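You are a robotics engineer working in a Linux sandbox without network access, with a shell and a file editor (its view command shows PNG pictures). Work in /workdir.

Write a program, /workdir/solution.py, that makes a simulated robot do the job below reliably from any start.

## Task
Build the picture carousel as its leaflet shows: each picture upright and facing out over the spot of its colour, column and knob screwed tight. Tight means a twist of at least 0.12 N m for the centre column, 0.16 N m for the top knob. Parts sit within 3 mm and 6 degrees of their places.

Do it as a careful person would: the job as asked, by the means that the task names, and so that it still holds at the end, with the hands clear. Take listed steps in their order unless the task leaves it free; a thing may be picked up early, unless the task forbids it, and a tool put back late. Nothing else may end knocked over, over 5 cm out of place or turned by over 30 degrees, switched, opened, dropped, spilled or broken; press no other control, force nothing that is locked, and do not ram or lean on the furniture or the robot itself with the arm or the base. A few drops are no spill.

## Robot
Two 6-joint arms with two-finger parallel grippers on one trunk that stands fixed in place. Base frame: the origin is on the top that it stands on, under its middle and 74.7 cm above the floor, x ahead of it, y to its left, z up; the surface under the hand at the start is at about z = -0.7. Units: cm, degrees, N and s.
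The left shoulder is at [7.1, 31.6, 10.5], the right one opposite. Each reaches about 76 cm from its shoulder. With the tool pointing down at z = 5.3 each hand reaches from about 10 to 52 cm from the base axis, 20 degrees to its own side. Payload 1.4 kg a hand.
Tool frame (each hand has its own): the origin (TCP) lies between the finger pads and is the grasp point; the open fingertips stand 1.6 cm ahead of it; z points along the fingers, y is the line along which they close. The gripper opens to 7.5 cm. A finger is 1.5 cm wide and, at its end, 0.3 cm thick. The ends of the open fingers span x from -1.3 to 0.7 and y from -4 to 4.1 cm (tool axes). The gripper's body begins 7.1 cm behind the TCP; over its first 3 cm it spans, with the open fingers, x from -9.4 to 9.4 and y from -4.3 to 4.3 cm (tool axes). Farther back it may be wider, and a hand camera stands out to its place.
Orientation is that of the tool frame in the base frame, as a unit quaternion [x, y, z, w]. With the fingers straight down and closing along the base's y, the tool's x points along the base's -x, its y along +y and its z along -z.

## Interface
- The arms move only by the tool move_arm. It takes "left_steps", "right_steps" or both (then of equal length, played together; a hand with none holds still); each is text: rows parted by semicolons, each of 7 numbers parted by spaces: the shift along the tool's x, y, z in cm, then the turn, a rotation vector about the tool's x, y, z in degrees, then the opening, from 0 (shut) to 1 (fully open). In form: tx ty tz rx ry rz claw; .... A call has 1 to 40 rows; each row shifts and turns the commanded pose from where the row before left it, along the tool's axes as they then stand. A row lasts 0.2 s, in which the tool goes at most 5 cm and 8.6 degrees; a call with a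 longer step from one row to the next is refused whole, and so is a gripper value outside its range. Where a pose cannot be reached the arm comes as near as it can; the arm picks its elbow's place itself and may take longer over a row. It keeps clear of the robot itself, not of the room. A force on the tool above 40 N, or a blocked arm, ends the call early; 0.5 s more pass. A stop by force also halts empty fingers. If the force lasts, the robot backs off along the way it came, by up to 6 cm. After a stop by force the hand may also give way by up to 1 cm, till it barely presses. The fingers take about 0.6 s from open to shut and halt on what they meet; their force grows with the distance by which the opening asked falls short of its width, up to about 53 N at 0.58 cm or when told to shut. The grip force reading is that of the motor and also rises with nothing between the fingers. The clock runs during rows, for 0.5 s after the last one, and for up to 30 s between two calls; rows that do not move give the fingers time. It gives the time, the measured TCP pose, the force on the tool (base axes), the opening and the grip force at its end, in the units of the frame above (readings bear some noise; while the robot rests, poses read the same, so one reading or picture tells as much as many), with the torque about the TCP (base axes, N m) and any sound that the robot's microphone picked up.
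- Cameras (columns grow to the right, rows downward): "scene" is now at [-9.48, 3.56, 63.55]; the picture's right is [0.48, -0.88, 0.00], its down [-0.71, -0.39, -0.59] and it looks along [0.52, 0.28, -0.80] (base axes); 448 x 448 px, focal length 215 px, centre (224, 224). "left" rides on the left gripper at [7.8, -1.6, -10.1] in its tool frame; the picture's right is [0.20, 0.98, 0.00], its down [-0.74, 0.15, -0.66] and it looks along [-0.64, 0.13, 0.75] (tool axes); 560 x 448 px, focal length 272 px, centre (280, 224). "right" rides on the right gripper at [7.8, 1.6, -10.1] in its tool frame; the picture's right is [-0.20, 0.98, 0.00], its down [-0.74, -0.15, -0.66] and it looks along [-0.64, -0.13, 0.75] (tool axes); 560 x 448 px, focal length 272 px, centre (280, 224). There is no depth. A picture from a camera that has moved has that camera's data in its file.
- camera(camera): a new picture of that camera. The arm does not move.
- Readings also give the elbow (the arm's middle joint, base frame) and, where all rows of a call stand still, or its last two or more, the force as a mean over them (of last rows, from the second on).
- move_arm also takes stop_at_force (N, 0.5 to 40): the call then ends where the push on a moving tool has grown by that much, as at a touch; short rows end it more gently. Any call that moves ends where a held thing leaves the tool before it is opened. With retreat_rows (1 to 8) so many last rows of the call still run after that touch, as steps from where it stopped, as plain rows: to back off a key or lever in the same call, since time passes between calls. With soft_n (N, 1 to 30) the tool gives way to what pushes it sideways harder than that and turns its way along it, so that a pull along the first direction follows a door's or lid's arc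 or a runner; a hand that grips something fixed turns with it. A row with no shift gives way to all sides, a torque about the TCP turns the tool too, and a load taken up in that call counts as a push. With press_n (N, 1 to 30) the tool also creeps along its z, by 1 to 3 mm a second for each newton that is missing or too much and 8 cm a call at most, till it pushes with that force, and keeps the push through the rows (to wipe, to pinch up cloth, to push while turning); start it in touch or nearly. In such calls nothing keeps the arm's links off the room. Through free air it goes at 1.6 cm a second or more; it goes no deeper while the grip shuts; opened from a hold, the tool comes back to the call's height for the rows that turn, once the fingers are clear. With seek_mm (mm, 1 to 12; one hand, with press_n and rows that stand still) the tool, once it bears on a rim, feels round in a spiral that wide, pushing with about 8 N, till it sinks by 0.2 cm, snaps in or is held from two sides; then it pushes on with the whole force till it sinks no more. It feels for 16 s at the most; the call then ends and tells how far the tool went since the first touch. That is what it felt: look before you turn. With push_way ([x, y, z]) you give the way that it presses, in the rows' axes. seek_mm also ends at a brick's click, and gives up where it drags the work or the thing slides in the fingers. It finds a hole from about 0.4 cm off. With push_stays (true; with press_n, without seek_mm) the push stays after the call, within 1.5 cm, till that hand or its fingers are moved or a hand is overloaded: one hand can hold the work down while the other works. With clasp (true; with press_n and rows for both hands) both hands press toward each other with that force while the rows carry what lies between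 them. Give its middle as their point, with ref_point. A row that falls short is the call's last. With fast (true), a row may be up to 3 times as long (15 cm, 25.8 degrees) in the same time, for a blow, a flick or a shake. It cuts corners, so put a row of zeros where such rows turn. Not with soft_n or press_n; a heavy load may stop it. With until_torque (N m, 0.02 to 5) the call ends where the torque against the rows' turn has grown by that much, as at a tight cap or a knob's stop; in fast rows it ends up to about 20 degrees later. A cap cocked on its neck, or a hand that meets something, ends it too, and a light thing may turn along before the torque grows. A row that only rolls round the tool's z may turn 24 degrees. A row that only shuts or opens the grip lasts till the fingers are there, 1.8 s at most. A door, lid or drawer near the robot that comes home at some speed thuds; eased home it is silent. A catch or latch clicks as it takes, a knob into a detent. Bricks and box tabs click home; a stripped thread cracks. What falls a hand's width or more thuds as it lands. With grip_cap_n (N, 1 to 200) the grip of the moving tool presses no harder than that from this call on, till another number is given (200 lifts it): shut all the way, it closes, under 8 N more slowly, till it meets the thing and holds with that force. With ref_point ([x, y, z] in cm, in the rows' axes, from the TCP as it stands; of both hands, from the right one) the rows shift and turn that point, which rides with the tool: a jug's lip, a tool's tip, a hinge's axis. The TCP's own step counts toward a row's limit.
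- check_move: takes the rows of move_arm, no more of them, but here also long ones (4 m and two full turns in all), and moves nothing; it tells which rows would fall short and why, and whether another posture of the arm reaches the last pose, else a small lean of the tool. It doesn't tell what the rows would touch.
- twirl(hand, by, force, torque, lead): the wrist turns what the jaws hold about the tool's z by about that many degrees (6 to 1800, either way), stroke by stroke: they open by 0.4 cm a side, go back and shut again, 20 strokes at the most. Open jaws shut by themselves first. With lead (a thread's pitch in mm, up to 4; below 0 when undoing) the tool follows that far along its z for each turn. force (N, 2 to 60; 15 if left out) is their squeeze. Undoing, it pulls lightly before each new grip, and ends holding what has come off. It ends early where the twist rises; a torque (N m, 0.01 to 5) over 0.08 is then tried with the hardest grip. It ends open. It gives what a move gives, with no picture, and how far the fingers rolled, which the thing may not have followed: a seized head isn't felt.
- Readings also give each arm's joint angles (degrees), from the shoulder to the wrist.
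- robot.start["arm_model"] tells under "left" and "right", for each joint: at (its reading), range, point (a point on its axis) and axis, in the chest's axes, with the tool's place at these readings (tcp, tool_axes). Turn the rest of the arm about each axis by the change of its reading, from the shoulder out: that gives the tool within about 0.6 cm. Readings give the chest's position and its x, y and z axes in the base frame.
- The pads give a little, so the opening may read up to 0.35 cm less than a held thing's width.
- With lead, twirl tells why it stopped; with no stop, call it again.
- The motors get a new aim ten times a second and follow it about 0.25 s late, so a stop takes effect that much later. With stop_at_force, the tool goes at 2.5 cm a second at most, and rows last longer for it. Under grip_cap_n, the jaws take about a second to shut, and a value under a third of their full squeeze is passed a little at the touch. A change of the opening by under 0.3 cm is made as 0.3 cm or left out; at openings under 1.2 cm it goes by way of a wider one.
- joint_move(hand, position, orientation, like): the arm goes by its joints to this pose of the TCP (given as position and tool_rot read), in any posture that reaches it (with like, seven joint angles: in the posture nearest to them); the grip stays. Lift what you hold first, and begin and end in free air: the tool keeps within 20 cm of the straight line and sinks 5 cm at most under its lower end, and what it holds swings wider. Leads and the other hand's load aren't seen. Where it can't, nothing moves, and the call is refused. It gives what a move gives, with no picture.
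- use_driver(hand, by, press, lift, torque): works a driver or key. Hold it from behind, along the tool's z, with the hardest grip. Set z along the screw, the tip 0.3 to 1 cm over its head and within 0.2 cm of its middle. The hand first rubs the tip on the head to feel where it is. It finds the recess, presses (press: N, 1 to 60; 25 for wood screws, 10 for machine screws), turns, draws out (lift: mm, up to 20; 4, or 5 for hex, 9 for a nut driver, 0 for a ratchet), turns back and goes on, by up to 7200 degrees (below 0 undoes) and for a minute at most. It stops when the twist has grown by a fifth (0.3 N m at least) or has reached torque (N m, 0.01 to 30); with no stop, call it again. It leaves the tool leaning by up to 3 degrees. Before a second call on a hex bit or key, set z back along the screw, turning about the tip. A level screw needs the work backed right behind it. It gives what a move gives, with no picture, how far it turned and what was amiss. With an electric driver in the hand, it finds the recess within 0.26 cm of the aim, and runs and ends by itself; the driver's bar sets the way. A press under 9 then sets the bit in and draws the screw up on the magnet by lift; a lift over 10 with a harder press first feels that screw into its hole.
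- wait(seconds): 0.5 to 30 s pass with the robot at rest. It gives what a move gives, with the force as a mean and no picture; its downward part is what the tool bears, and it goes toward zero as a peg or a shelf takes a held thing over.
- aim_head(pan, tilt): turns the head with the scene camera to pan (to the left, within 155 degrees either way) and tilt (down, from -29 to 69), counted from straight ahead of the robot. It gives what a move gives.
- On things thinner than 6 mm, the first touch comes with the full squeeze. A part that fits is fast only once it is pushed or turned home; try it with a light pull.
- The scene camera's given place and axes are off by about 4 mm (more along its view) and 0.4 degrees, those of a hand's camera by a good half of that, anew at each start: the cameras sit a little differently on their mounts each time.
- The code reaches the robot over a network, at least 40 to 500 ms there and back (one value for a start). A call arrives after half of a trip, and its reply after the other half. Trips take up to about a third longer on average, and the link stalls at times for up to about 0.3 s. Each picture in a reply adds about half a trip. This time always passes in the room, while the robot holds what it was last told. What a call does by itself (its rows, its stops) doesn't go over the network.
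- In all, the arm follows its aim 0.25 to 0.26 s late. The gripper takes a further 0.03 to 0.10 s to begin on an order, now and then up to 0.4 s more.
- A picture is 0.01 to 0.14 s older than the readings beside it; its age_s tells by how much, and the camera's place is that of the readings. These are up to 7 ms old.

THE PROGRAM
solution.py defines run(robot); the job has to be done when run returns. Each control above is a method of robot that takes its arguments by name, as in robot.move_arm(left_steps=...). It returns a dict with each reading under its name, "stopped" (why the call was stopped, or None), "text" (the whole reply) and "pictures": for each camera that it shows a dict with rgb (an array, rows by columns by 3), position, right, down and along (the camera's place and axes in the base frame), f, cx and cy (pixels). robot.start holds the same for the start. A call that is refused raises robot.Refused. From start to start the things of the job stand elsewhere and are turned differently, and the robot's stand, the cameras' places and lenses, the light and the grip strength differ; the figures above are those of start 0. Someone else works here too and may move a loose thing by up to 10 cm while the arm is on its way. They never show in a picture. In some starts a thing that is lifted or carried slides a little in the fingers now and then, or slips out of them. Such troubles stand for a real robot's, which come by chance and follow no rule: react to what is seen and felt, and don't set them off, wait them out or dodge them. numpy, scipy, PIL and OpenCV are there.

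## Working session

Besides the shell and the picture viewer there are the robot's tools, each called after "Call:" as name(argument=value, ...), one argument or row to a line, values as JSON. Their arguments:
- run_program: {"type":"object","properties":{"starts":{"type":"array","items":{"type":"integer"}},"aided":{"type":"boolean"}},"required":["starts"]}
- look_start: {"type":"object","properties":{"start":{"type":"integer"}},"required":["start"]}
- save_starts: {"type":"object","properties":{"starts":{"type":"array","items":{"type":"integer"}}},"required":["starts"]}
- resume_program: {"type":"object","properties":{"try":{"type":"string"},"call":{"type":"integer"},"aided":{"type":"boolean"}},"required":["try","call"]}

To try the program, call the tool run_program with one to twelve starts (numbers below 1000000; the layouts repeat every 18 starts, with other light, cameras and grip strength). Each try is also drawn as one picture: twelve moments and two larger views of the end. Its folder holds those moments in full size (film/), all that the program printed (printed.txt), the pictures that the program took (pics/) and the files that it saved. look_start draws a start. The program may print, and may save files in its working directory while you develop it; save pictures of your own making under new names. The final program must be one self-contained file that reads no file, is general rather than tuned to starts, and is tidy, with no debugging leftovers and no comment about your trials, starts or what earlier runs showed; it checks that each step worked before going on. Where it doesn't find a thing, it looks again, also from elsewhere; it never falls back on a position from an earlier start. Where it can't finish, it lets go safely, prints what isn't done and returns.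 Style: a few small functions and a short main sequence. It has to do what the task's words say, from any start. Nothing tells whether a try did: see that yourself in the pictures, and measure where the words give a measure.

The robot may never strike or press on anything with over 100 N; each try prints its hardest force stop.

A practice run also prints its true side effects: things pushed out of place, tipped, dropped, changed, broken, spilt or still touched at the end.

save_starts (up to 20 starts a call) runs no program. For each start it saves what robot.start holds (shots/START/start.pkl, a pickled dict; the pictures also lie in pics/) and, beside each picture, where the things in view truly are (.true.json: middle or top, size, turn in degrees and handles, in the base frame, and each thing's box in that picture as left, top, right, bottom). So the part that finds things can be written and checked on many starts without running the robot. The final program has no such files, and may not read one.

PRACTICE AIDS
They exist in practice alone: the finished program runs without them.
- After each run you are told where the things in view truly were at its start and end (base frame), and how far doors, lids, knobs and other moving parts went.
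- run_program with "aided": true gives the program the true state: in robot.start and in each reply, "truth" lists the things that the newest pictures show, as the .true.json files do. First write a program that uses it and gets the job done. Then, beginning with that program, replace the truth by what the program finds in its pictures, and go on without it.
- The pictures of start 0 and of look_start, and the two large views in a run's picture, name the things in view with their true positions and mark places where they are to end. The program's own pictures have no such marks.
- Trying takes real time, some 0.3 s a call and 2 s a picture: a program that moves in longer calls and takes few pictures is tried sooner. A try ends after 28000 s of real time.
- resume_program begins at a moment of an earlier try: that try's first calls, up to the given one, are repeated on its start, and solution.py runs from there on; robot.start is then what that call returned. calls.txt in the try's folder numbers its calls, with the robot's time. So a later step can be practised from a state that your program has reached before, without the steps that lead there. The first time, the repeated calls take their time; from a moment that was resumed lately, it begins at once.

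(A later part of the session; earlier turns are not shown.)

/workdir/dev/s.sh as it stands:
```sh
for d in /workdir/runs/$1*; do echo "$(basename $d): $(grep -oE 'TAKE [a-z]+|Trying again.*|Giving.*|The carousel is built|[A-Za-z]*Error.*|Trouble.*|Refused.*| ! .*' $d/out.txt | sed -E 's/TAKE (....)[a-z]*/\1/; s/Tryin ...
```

Call:
run_program(
  starts=[279,297,315,270,262,265,268,263,264,266,267,269],
  aided=true,
)

```text
start 279: the program ran to its end; ended at 157 s after 81 calls; force stops 0; side effects: none; picture: runs/042_start279/film.png
truly, at the start (base frame, cm): carousel foot middle [30.0, 51.5, 1.4], turned 89.0 degrees; nylon glide middle [42.6, 38.7, 0.9], turned 89.0 degrees; nylon glide middle [42.5, 35.1, 0.9], turned 89.0 degrees; nylon glide middle [42.5, 31.5, 0.9], turned 89.0 degrees; turntable middle [10.4, 53.2, 2.2], turned -167.0 degrees; grooved post middle [36.9, 76.8, 5.7], turned -54.0 degrees; grooved post middle [37.3, 72.0, 5.7], turned -54.0 degrees; grooved post middle [37.8, 67.2, 5.7], turned -54.0 degrees; grooved post middle [41.6, 77.2, 5.7], turned -54.0 degrees; grooved post middle [42.1, 72.5, 5.7], turned -54.0 degrees; grooved post middle [42.6, 67.7, 5.7], turned -54.0 degrees; small red picture middle [28.6, 26.5, 4.7], turned -84.0 degrees; small yellow picture middle [21.6, 34.7, 4.7], turned -84.0 degrees; small green picture middle [33.9, 35.9, 4.7], turned -84.0 degrees; small blue picture middle [22.5, 25.9, 4.7], turned -84.0 degrees; small orange picture middle [34.8, 27.1, 4.7], turned -84.0 degrees
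truly, at the end (base frame, cm): carousel foot middle [30.0, 51.5, 1.4], turned 89.0 degrees; nylon glide middle [42.6, 38.7, 0.9], turned 89.0 degrees; turntable middle [10.4, 53.2, 2.2], turned -167.0 degrees; grooved post middle [36.9, 76.8, 5.7], turned -54.0 degrees; grooved post middle [37.3, 72.0, 5.7], turned -54.0 degrees; grooved post middle [37.8, 67.2, 5.7], turned -54.0 degrees; grooved post middle [41.6, 77.2, 5.7], turned -54.0 degrees; grooved post middle [42.1, 72.5, 5.7], turned -54.0 degrees; grooved post middle [42.6, 67.7, 5.7], turned -54.0 degrees; small red picture middle [28.6, 26.5, 4.7], turned -84.0 degrees; small yellow picture middle [21.6, 34.7, 4.7], turned -84.0 degrees; small green picture middle [33.9, 35.9, 4.7], turned -84.0 degrees; small blue picture middle [22.5, 25.9, 4.7], turned -84.0 degrees; small orange picture middle [34.8, 27.1, 4.7], turned -84.0 degrees; small purple picture middle [27.8, 35.3, 4.7], turned -84.0 degrees; carousel roof middle [10.6, 94.5, 0.9], turned 95.0 degrees

start 297: the program ran to its end; ended at 2670 s after 1671 calls; force stops 0; side effects: none; picture: runs/042_start297/film.png
truly, at the start (base frame, cm): carousel foot middle [49.2, 28.6, 1.1], turned 44.0 degrees; nylon glide middle [49.1, 10.6, 0.6], turned 44.0 degrees; nylon glide middle [46.5, 8.1, 0.6], turned 44.0 degrees; turntable middle [36.5, 43.7, 1.9], turned 148.0 degrees; grooved post middle [71.9, 41.6, 5.4], turned -99.0 degrees; grooved post middle [68.9, 37.9, 5.4], turned -99.0 degrees; grooved post middle [65.8, 34.2, 5.4], turned -99.0 degrees; grooved post middle [75.6, 38.6, 5.4], turned -99.0 degrees; grooved post middle [72.6, 34.9, 5.4], turned -99.0 degrees; grooved post middle [69.5, 31.1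, 5.4], turned -99.0 degrees; small red picture middle [30.6, 11.9, 4.3], turned -129.0 degrees; small yellow picture middle [31.4, 22.6, 4.3], turned -129.0 degrees; small green picture middle [41.0, 14.8, 4.3], turned -129.0 degrees; small blue picture middle [25.8, 15.8, 4.3], turned -129.0 degrees; small orange picture middle [35.4, 8.0, 4.3], turned -129.0 degrees; small purple picture middle [36.2, 18.7, 4.3], turned -129.0 degrees
truly, at the end (base frame, cm): turntable middle [49.3, 28.6, 4.2], turned 120.0 degrees; grooved post middle [42.7, 28.6, 7.9], turned 180.0 degrees; grooved post middle [46.0, 34.3, 7.9], turned 120.0 degrees; grooved post middle [45.9, 22.9, 7.9], turned -120.0 degrees; grooved post middle [52.6, 34.4, 7.9], turned 180.0 degrees; small red picture middle [44.4, 31.5, 8.0], turned -120.0 degrees; small yellow picture middle [44.3, 25.8, 8.0], turned -61.0 degrees; carousel roof middle [49.3, 28.6, 13.4], turned 0.0 degrees; brass collar middle [49.3, 28.6, 14.7], turned 54.0 degrees; top knob middle [49.2, 28.6, 16.2], turned -38.0 degrees; oak frame leaflet middle [30.5, -39.3, 12.9], turned -129.0 degrees; short oak bar middle [18.4, -9.3, 0.6], turned -39.0 degrees; red wedge middle [30.3, -3.5, 1.1], turned -39.0 degrees; long oak bar middle [22.2, -4.6, 0.6], turned -39.0 degrees; red wedge middle [21.8, 3.5, 1.1], turned -39.0 degrees

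start 315: the program ran to its end; ended at 2037 s after 1208 calls; force stops 0; side effects: none; picture: runs/042_start315/film.png
truly, at the start (base frame, cm): carousel foot middle [49.2, 28.6, 0.9], turned 44.0 degrees; nylon glide middle [49.1, 10.6, 0.4], turned 44.0 degrees; nylon glide middle [46.5, 8.1, 0.4], turned 44.0 degrees; turntable middle [36.5, 43.7, 1.7], turned 148.0 degrees; grooved post middle [68.9, 37.9, 5.2], turned -99.0 degrees; grooved post middle [65.8, 34.2, 5.2], turned -99.0 degrees; grooved post middle [75.6, 38.6, 5.2], turned -99.0 degrees; grooved post middle [72.6, 34.9, 5.2], turned -99.0 degrees; grooved post middle [69.5, 31.1, 5.2], turned -99.0 degrees; small red picture middle [30.6, 11.9, 4.1], turned -129.0 degrees; small yellow picture middle [31.4, 22.6, 4.1], turned -129.0 degrees; small green picture middle [41.0, 14.8, 4.1], turned -129.0 degrees; small blue picture middle [25.8, 15.8, 4.1], turned -129.0 degrees; small orange picture middle [35.4, 8.0, 4.1], turned -129.0 degrees; small purple picture middle [36.2, 18.7, 4.1], turned -129.0 degrees; carousel roof middle [65.9, 72.7, 0.3], turned 50.0 degrees
truly, at the end (base frame, cm): turntable middle [49.2, 28.6, 4.0], turned 103.0 degrees; grooved post middle [42.9, 30.6, 7.7], turned 163.0 degrees; grooved post middle [47.7, 35.1, 7.7], turned 103.0 degrees; grooved post middle [50.7, 22.2, 7.7], turned 43.0 degrees; grooved post middle [44.4, 24.1, 7.7], turned -17.0 degrees; small red picture middle [45.3, 32.8, 7.8], turned -137.0 degrees; small yellow picture middle [43.6, 27.4, 7.8], turned -78.0 degrees; small green picture middle [47.5, 23.2, 7.8], turned -17.0 degrees; carousel roof middle [49.3, 28.6, 13.2], turned -17.0 degrees; brass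 collar middle [49.3, 28.6, 14.5], turned 57.0 degrees; top knob middle [49.2, 28.6, 16.0], turned -44.0 degrees; oak frame leaflet middle [30.5, -39.3, 12.7], turned -129.0 degrees; short oak bar middle [18.4, -9.3, 0.4], turned -39.0 degrees; red wedge middle [30.3, -3.5, 0.9], turned -39.0 degrees; long oak bar middle [22.2, -4.6, 0.4], turned -39.0 degrees; red wedge middle [21.8, 3.5, 0.9], turned -39.0 degrees

start 270: the program ran to its end; ended at 1417 s after 886 calls; force stops 0; side effects: none; picture: runs/042_start270/film.png
truly, at the start (base frame, cm): carousel foot middle [24.4, 12.1, 0.5], turned 128.0 degrees; turntable middle [25.5, 34.0, 1.3], turned -18.0 degrees; grooved post middle [46.2, 37.8, 4.8], turned -63.0 degrees; grooved post middle [46.0, 33.0, 4.8], turned -63.0 degrees; grooved post middle [45.7, 28.2, 4.8], turned -63.0 degrees; grooved post middle [51.0, 37.5, 4.8], turned -63.0 degrees; grooved post middle [50.8, 32.7, 4.8], turned -63.0 degrees; grooved post middle [50.5, 27.9, 4.8], turned -63.0 degrees; small red picture middle [30.3, -10.6, 3.7], turned -93.0 degrees; small yellow picture middle [24.6, -1.4, 3.7], turned -93.0 degrees; small green picture middle [37.0, -2.2, 3.7], turned -93.0 degrees; small blue picture middle [24.1, -10.2, 3.7], turned -93.0 degrees; small orange picture middle [36.5, -10.9, 3.7], turned -93.0 degrees; small purple picture middle [30.8, -1.8, 3.7], turned -93.0 degrees; carousel roof middle [23.9, 55.6, -0.1], turned -70.0 degrees; centre column middle [49.7, 43.0, 4.2], turned -86.0 degrees
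truly, at the end (base frame, cm): turntable middle [24.5, 12.1, 3.5], turned 155.0 degrees; grooved post middle [25.0, 5.5, 7.2], turned 155.0 degrees; grooved post middle [18.5, 14.9, 7.2], turned 155.0 degrees; grooved post middle [19.1, 8.3, 7.2], turned -145.0 degrees; grooved post middle [29.9, 15.9, 7.2], turned 155.0 degrees; grooved post middle [30.4, 9.3, 7.2], turned -145.0 degrees; grooved post middle [23.9, 18.7, 7.2], turned 95.0 degrees; small red picture middle [18.7, 11.6, 7.4], turned -85.0 degrees; small yellow picture middle [22.0, 6.9, 7.4], turned -25.0 degrees; carousel roof middle [24.5, 12.1, 12.8], turned 95.0 degrees; brass collar middle [24.4, 12.1, 14.1], turned 4.0 degrees; top knob middle [24.5, 12.1, 15.6], turned -102.0 degrees

start 262: the program ran to its end; ended at 1708 s after 980 calls; force stops 0; side effects: none; picture: runs/042_start262/film.png
truly, at the start (base frame, cm): carousel foot middle [19.8, -3.1, 0.8], turned -66.0 degrees; nylon glide middle [45.4, -14.7, 0.3], turned 86.0 degrees; nylon glide middle [45.1, -18.3, 0.3], turned 86.0 degrees; nylon glide middle [44.9, -21.9, 0.3], turned 86.0 degrees; turntable middle [29.0, 19.2, 1.6], turned 13.0 degrees; grooved post middle [44.7, 22.1, 5.1], turned -60.0 degrees; grooved post middle [44.6, 17.3, 5.1], turned -60.0 degrees; grooved post middle [44.6, 12.5, 5.1], turned -60.0 degrees; grooved post middle [49.5, 22.0, 5.1], turned -60.0 degrees; grooved post middle [49.4, 17.2, 5.1], turned -60.0 degrees; grooved post middle [49.4, 12.4, 5.1], turned -60.0 degrees; small red picture middle [31.2, -27.0, 4.0], turned -90.0 degrees; small yellow picture middle [25.1, -18.2, 4.0], turned -90.0 degrees; small green picture middle [37.5, -18.3, 4.0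], turned -90.0 degrees; small blue picture middle [25.0, -27.0, 4.0], turned -90.0 degrees; small orange picture middle [37.4, -27.1, 4.0], turned -90.0 degrees
truly, at the end (base frame, cm): turntable middle [19.9, -3.0, 3.8], turned 115.0 degrees; grooved post middle [13.3, -2.4, 7.6], turned 176.0 degrees; grooved post middle [17.1, 3.0, 7.6], turned 116.0 degrees; grooved post middle [16.1, -8.4, 7.6], turned 114.0 degrees; grooved post middle [23.7, 2.4, 7.6], turned 55.0 degrees; grooved post middle [26.4, -3.6, 7.6], turned 114.0 degrees; small red picture middle [15.3, 0.3, 7.7], turned -125.0 degrees; small yellow picture middle [14.7, -5.4, 7.7], turned -65.0 degrees; carousel roof middle [19.8, -3.0, 13.1], turned -65.0 degrees; brass collar middle [19.8, -3.0, 14.4], turned 51.0 degrees; centre column middle [19.9, -3.0, 10.4], turned -21.0 degrees; top knob middle [19.9, -3.0, 15.9], turned -48.0 degrees

start 265: the program ran to its end; ended at 2104 s after 1325 calls; force stops 0; side effects: none; picture: runs/042_start265/film.png
truly, at the start (base frame, cm): carousel foot middle [28.6, 7.5, 0.5], turned 36.0 degrees; nylon glide middle [46.9, -8.6, 0.0], turned 84.0 degrees; nylon glide middle [46.5, -12.2, 0.0], turned 84.0 degrees; nylon glide middle [46.1, -15.7, 0.0], turned 84.0 degrees; turntable middle [29.5, 27.1, 1.3], turned -96.0 degrees; grooved post middle [47.2, 31.1, 4.8], turned -64.0 degrees; grooved post middle [46.9, 26.4, 4.8], turned -64.0 degrees; grooved post middle [46.6, 21.6, 4.8], turned -64.0 degrees; grooved post middle [52.0, 30.8, 4.8], turned -64.0 degrees; grooved post middle [51.7, 26.0, 4.8], turned -64.0 degrees; grooved post middle [51.4, 21.2, 4.8], turned -64.0 degrees; small red picture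 middle [30.8, -17.1, 3.7], turned -94.0 degrees; small yellow picture middle [25.3, -7.9, 3.7], turned -94.0 degrees; small green picture middle [37.6, -8.7, 3.7], turned -94.0 degrees; small blue picture middle [24.7, -16.6, 3.7], turned -94.0 degrees; small orange picture middle [37.0, -17.5, 3.7], turned -94.0 degrees
truly, at the end (base frame, cm): turntable middle [28.7, 7.5, 3.5], turned -65.0 degrees; grooved post middle [35.3, 6.9, 7.3], turned -5.0 degrees; grooved post middle [32.5, 12.9, 7.3], turned -64.0 degrees; grooved post middle [25.9, 13.5, 7.3], turned -5.0 degrees; grooved post middle [22.1, 8.1, 7.3], turned -65.0 degrees; grooved post middle [24.9, 2.1, 7.3], turned -5.0 degrees; small green picture middle [29.2, 13.1, 7.4], turned 175.0 degrees; small orange picture middle [23.5, 5.2, 7.4], turned -65.0 degrees; small purple picture middle [24.1, 10.8, 7.4], turned -125.0 degrees; carousel roof middle [28.7, 7.5, 12.8], turned -65.0 degrees; brass collar middle [28.7, 7.5, 14.1], turned 53.0 degrees; top knob middle [28.7, 7.5, 15.6], turned -115.0 degrees

start 268: the program ran to its end; ended at 1839 s after 1184 calls; force stops 0; side effects: none; picture: runs/042_start268/film.png
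truly, at the start (base frame, cm): carousel foot middle [26.0, -6.4, 1.0], turned 144.0 degrees; nylon glide middle [42.6, -14.1, 0.5], turned 105.0 degrees; nylon glide middle [43.5, -17.6, 0.5], turned 105.0 degrees; nylon glide middle [44.4, -21.1, 0.5], turned 105.0 degrees; turntable middle [16.8, 14.5, 1.8], turned 32.0 degrees; grooved post middle [39.2, 22.5, 5.3], turned -54.0 degrees; grooved post middle [39.7, 17.8, 5.3], turned -54.0 degrees; grooved post middle [40.2, 13.0, 5.3], turned -54.0 degrees; grooved post middle [44.0, 23.0, 5.3], turned -54.0 degrees; grooved post middle [44.5, 18.3, 5.3], turned -54.0 degrees; grooved post middle [45.0, 13.5, 5.3], turned -54.0 degrees; small red picture middle [31.2, -27.7, 4.3], turned -84.0 degrees; small yellow picture middle [24.1, -19.6, 4.3], turned -84.0 degrees; small green picture middle [36.5, -18.3, 4.3], turned -84.0 degrees; small blue picture middle [25.0, -28.4, 4.3], turned -84.0 degrees; small orange picture middle [37.3, -27.1, 4.3], turned -84.0 degrees
truly, at the end (base frame, cm): turntable middle [26.1, -6.4, 4.1], turned 102.0 degrees; grooved post middle [19.8, -4.4, 7.8], turned 41.0 degrees; grooved post middle [24.7, 0.0, 7.8], turned 103.0 degrees; grooved post middle [21.1, -10.8, 7.8], turned 102.0 degrees; grooved post middle [31.0, -2.0, 7.8], turned 42.0 degrees; grooved post middle [32.3, -8.5, 7.8], turned 102.0 degrees; small red picture middle [22.3, -2.2, 7.9], turned -138.0 degrees; small yellow picture middle [20.5, -7.6, 7.9], turned -78.0 degrees; small orange picture middle [31.6, -5.2, 7.9], turned 101.0 degrees; carousel roof middle [26.1, -6.4, 13.3], turned 42.0 degrees; centre column middle [26.1, -6.4, 10.6], turned -64.0 degrees; top knob middle [26.1, -6.4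, 16.1], turned -40.0 degrees; yellow t-shirt middle [21.7, 75.9, 2.0], its own corners (two of the hem, then the upper outer ends) [[19.8, 77.9, -0.3], [15.2, 81.9, -0.1], [17.1, 83.0, -0.1], [27.7, 72.0, -0.3]], the middle of its top edge [21.2, 87.8, -0.3], 26% lying open

start 263: the program ran to its end; ended at 1550 s after 850 calls; force stops 0; side effects: none; picture: runs/042_start263/film.png
truly, at the start (base frame, cm): carousel foot middle [33.2, 38.9, 0.8], turned 100.0 degrees; turntable middle [12.8, 53.4, 1.6], turned 122.0 degrees; grooved post middle [41.9, 63.0, 5.1], turned -58.0 degrees; grooved post middle [42.1, 58.2, 5.1], turned -58.0 degrees; grooved post middle [42.2, 53.4, 5.1], turned -58.0 degrees; grooved post middle [46.9, 58.4, 5.1], turned -58.0 degrees; grooved post middle [47.0, 53.6, 5.1], turned -58.0 degrees; small red picture middle [30.6, 13.4, 4.0], turned -88.0 degrees; small yellow picture middle [24.1, 21.9, 4.0], turned -88.0 degrees; small green picture middle [36.5, 22.4, 4.0], turned -88.0 degrees; small blue picture middle [24.4, 13.1, 4.0], turned -88.0 degrees; small orange picture middle [36.8, 13.6, 4.0], turned -88.0 degrees; small purple picture middle [30.3, 22.2, 4.0], turned -88.0 degrees; carousel roof middle [16.9, 77.5, 0.2], turned -93.0 degrees; centre column middle [46.8, 70.1, 4.5], turned -120.0 degrees; top knob middle [44.7, 10.6, 0.7], turned -86.0 degrees
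truly, at the end (base frame, cm): turntable middle [33.2, 39.0, 3.9], turned -134.0 degrees; grooved post middle [26.8, 40.6, 7.6], turned 166.0 degrees; grooved post middle [28.6, 34.2, 7.6], turned -135.0 degrees; grooved post middle [35.0, 32.6, 7.6], turned 166.0 degrees; grooved post middle [31.4, 45.3, 7.6], turned -134.0 degrees; grooved post middle [37.8, 43.7, 7.6], turned 166.0 degrees; small red picture middle [31.8, 33.5, 7.7], turned -14.0 degrees; small orange picture middle [29.1, 43.0, 7.7], turned -135.0 degrees; small purple picture middle [27.7, 37.5, 7.7], turned -74.0 degrees; carousel roof middle [33.2, 39.0, 13.1], turned 106.0 degrees; brass collar middle [33.2, 39.0, 14.5], turned 36.0 degrees; top knob middle [33.2, 39.0, 15.9], turned -67.0 degrees

start 264: the program ran to its end; ended at 1468 s after 910 calls; force stops 0; side effects: none; picture: runs/042_start264/film.png
truly, at the start (base frame, cm): carousel foot middle [22.2, 39.3, 1.4], turned 130.0 degrees; turntable middle [11.0, 60.6, 2.2], turned 73.0 degrees; grooved post middle [37.9, 64.3, 5.7], turned -57.0 degrees; grooved post middle [38.2, 59.5, 5.7], turned -57.0 degrees; grooved post middle [38.5, 54.7, 5.7], turned -57.0 degrees; grooved post middle [42.7, 64.6, 5.7], turned -57.0 degrees; grooved post middle [43.0, 59.8, 5.7], turned -57.0 degrees; grooved post middle [43.3, 55.0, 5.7], turned -57.0 degrees; small red picture middle [27.8, 14.4, 4.7], turned -87.0 degrees; small yellow picture middle [21.0, 22.8, 4.7], turned -87.0 degrees; small green picture middle [33.4, 23.6, 4.7], turned -87.0 degrees; small blue picture middle [21.6, 14.0, 4.7], turned -87.0 degrees; small orange picture middle [33.9, 14.8, 4.7], turned -87.0 degrees; small purple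 picture middle [27.2, 23.2, 4.7], turned -87.0 degrees; carousel roof middle [28.4, 84.5, 0.9], turned -170.0 degrees; brass collar middle [41.2, 22.1, 0.8], turned 92.0 degrees
truly, at the end (base frame, cm): turntable middle [22.1, 39.3, 4.5], turned -60.0 degrees; grooved post middle [18.9, 45.1, 8.2], turned 0.0 degrees; grooved post middle [25.5, 45.0, 8.2], turned -60.0 degrees; grooved post middle [15.6, 39.3, 8.2], turned 60.0 degrees; grooved post middle [18.8, 33.6, 8.2], turned -120.0 degrees; grooved post middle [25.4, 33.6, 8.2], turned -60.0 degrees; small blue picture middle [17.3, 42.2, 8.3], turned -120.0 degrees; small orange picture middle [17.3, 36.5, 8.3], turned -60.0 degrees; small purple picture middle [22.2, 33.6, 8.3], turned 0.0 degrees; carousel roof middle [22.1, 39.3, 13.7], turned 120.0 degrees; brass collar middle [22.1, 39.3, 15.1], turned 129.0 degrees; top knob middle [22.1, 39.3, 16.5], turned 12.0 degrees

start 266: the program ran to its end; ended at 2382 s after 1432 calls; force stops 0; side effects: none; picture: runs/042_start266/film.png
truly, at the start (base frame, cm): carousel foot middle [22.2, -20.5, 0.6], turned -7.0 degrees; nylon glide middle [47.1, -31.0, 0.1], turned 86.0 degrees; nylon glide middle [46.8, -34.6, 0.1], turned 86.0 degrees; nylon glide middle [46.5, -38.2, 0.1], turned 86.0 degrees; turntable middle [22.1, -0.3, 1.4], turned -90.0 degrees; grooved post middle [42.0, 6.1, 4.9], turned -55.0 degrees; grooved post middle [42.3, 1.4, 4.9], turned -55.0 degrees; grooved post middle [42.7, -3.4, 4.9], turned -55.0 degrees; grooved post middle [46.7, 6.5, 4.9], turned -55.0 degrees; grooved post middle [47.1, 1.7, 4.9], turned -55.0 degrees; grooved post middle [47.5, -3.0, 4.9], turned -55.0 degrees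; small red picture middle [32.9, -44.0, 3.8], turned -85.0 degrees; small yellow picture middle [26.0, -35.7, 3.8], turned -85.0 degrees; small green picture middle [38.3, -34.7, 3.8], turned -85.0 degrees; small orange picture middle [39.0, -43.5, 3.8], turned -85.0 degrees; small purple picture middle [32.1, -35.2, 3.8], turned -85.0 degrees
truly, at the end (base frame, cm): turntable middle [22.2, -20.5, 3.6], turned -67.0 degrees; grooved post middle [26.2, -15.3, 7.4], turned 53.0 degrees; grooved post middle [28.7, -21.3, 7.4], turned -7.0 degrees; grooved post middle [24.8, -26.6, 7.4], turned -67.0 degrees; grooved post middle [19.6, -14.5, 7.4], turned -127.0 degrees; grooved post middle [15.7, -19.8, 7.4], turned -67.0 degrees; small green picture middle [23.0, -14.9, 7.5], turned 173.0 degrees; small blue picture middle [17.7, -17.1, 7.5], turned -127.0 degrees; small orange picture middle [16.9, -22.8, 7.5], turned -68.0 degrees; small purple picture middle [21.4, -26.3, 7.5], turned -7.0 degrees; carousel roof middle [22.2, -20.6, 12.9], turned 174.0 degrees; brass collar middle [22.2, -20.6, 14.2], turned 118.0 degrees; centre column middle [22.2, -20.5, 10.2], turned -70.0 degrees; top knob middle [22.2, -20.5, 15.7], turned 3.0 degrees

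start 267: the program ran to its end; ended at 1831 s after 989 calls; force stops 0; side effects: none; picture: runs/042_start267/film.png
truly, at the start (base frame, cm): carousel foot middle [16.0, 11.7, 1.4], turned -99.0 degrees; turntable middle [25.6, 30.6, 2.2], turned -98.0 degrees; grooved post middle [39.3, 34.5, 5.7], turned -62.0 degrees; grooved post middle [39.1, 29.7, 5.7], turned -62.0 degrees; grooved post middle [39.0, 24.9, 5.7], turned -62.0 degrees; grooved post middle [44.1, 34.4, 5.7], turned -62.0 degrees; grooved post middle [43.9, 29.6, 5.7], turned -62.0 degrees; grooved post middle [43.8, 24.8, 5.7], turned -62.0 degrees; small red picture middle [24.5, -14.2, 4.7], turned -92.0 degrees; small yellow picture middle [18.6, -5.2, 4.7], turned -92.0 degrees; small green picture middle [31.0, -5.6, 4.7], turned -92.0 degrees; small blue picture middle [18.3, -14.0, 4.7], turned -92.0 degrees; small orange picture middle [30.7, -14.4, 4.7], turned -92.0 degrees; small purple picture middle [24.8, -5.4, 4.7], turned -92.0 degrees; carousel roof middle [12.3, 52.9, 0.9], turned -114.0 degrees; brass collar middle [40.2, -9.6, 0.8], turned 90.0 degrees
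truly, at the end (base frame, cm): turntable middle [16.0, 11.7, 4.5], turned -148.0 degrees; grooved post middle [21.6, 15.2, 8.2], turned -90.0 degrees; grooved post middle [21.8, 8.6, 8.2], turned -148.0 degrees; grooved post middle [10.2, 14.9, 8.2], turned -89.0 degrees; grooved post middle [10.4, 8.3, 8.2], turned -149.0 degrees; grooved post middle [15.8, 18.3, 8.2], turned -28.0 degrees; small blue picture middle [18.7, 16.7, 8.3], turned 152.0 degrees; small purple picture middle [10.4, 11.5, 8.3], turned -88.0 degrees; carousel roof middle [16.0, 11.7, 13.7], turned 92.0 degrees; brass collar middle [16.0, 11.7, 15.1], turned 58.0 degrees; top knob middle [16.0, 11.8, 16.5], turned -30.0 degrees

start 269: the program ran to its end; ended at 1817 s after 1004 calls; force stops 0; side effects: none; picture: runs/042_start269/film.png
truly, at the start (base frame, cm): carousel foot middle [33.2, -4.3, 1.4], turned 5.0 degrees; nylon glide middle [44.6, -18.6, 0.9], turned 91.0 degrees; nylon glide middle [44.7, -22.2, 0.9], turned 91.0 degrees; nylon glide middle [44.7, -25.8, 0.9], turned 91.0 degrees; turntable middle [14.8, 14.6, 2.2], turned -8.0 degrees; grooved post middle [44.0, 21.0, 5.7], turned -61.0 degrees; grooved post middle [43.9, 16.2, 5.7], turned -61.0 degrees; grooved post middle [43.9, 11.4, 5.7], turned -61.0 degrees; grooved post middle [48.8, 21.0, 5.7], turned -61.0 degrees; grooved post middle [48.7, 16.2, 5.7], turned -61.0 degrees; grooved post middle [48.7, 11.4, 5.7], turned -61.0 degrees; small red picture middle [30.1, -28.0, 4.6], turned -91.0 degrees; small yellow picture middle [24.1, -19.1, 4.6], turned -91.0 degrees; small green picture middle [36.5, -19.2, 4.6], turned -91.0 degrees; small blue picture middle [24.0,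 -27.9, 4.6], turned -91.0 degrees; small orange picture middle [36.3, -28.0, 4.6], turned -91.0 degrees
truly, at the end (base frame, cm): turntable middle [33.2, -4.3, 4.5], turned 169.0 degrees; grooved post middle [28.8, -9.2, 8.2], turned -132.0 degrees; grooved post middle [26.7, -3.0, 8.2], turned 169.0 degrees; grooved post middle [31.0, 2.0, 8.2], turned -132.0 degrees; grooved post middle [37.5, 0.7, 8.2], turned 169.0 degrees; small red picture middle [27.8, -6.1, 8.3], turned -71.0 degrees; small purple picture middle [28.9, -0.5, 8.3], turned -131.0 degrees; carousel roof middle [33.2, -4.3, 13.7], turned 49.0 degrees; centre column middle [33.2, -4.3, 11.0], turned 19.0 degrees; top knob middle [33.2, -4.3, 16.5], turned 22.0 degrees
```

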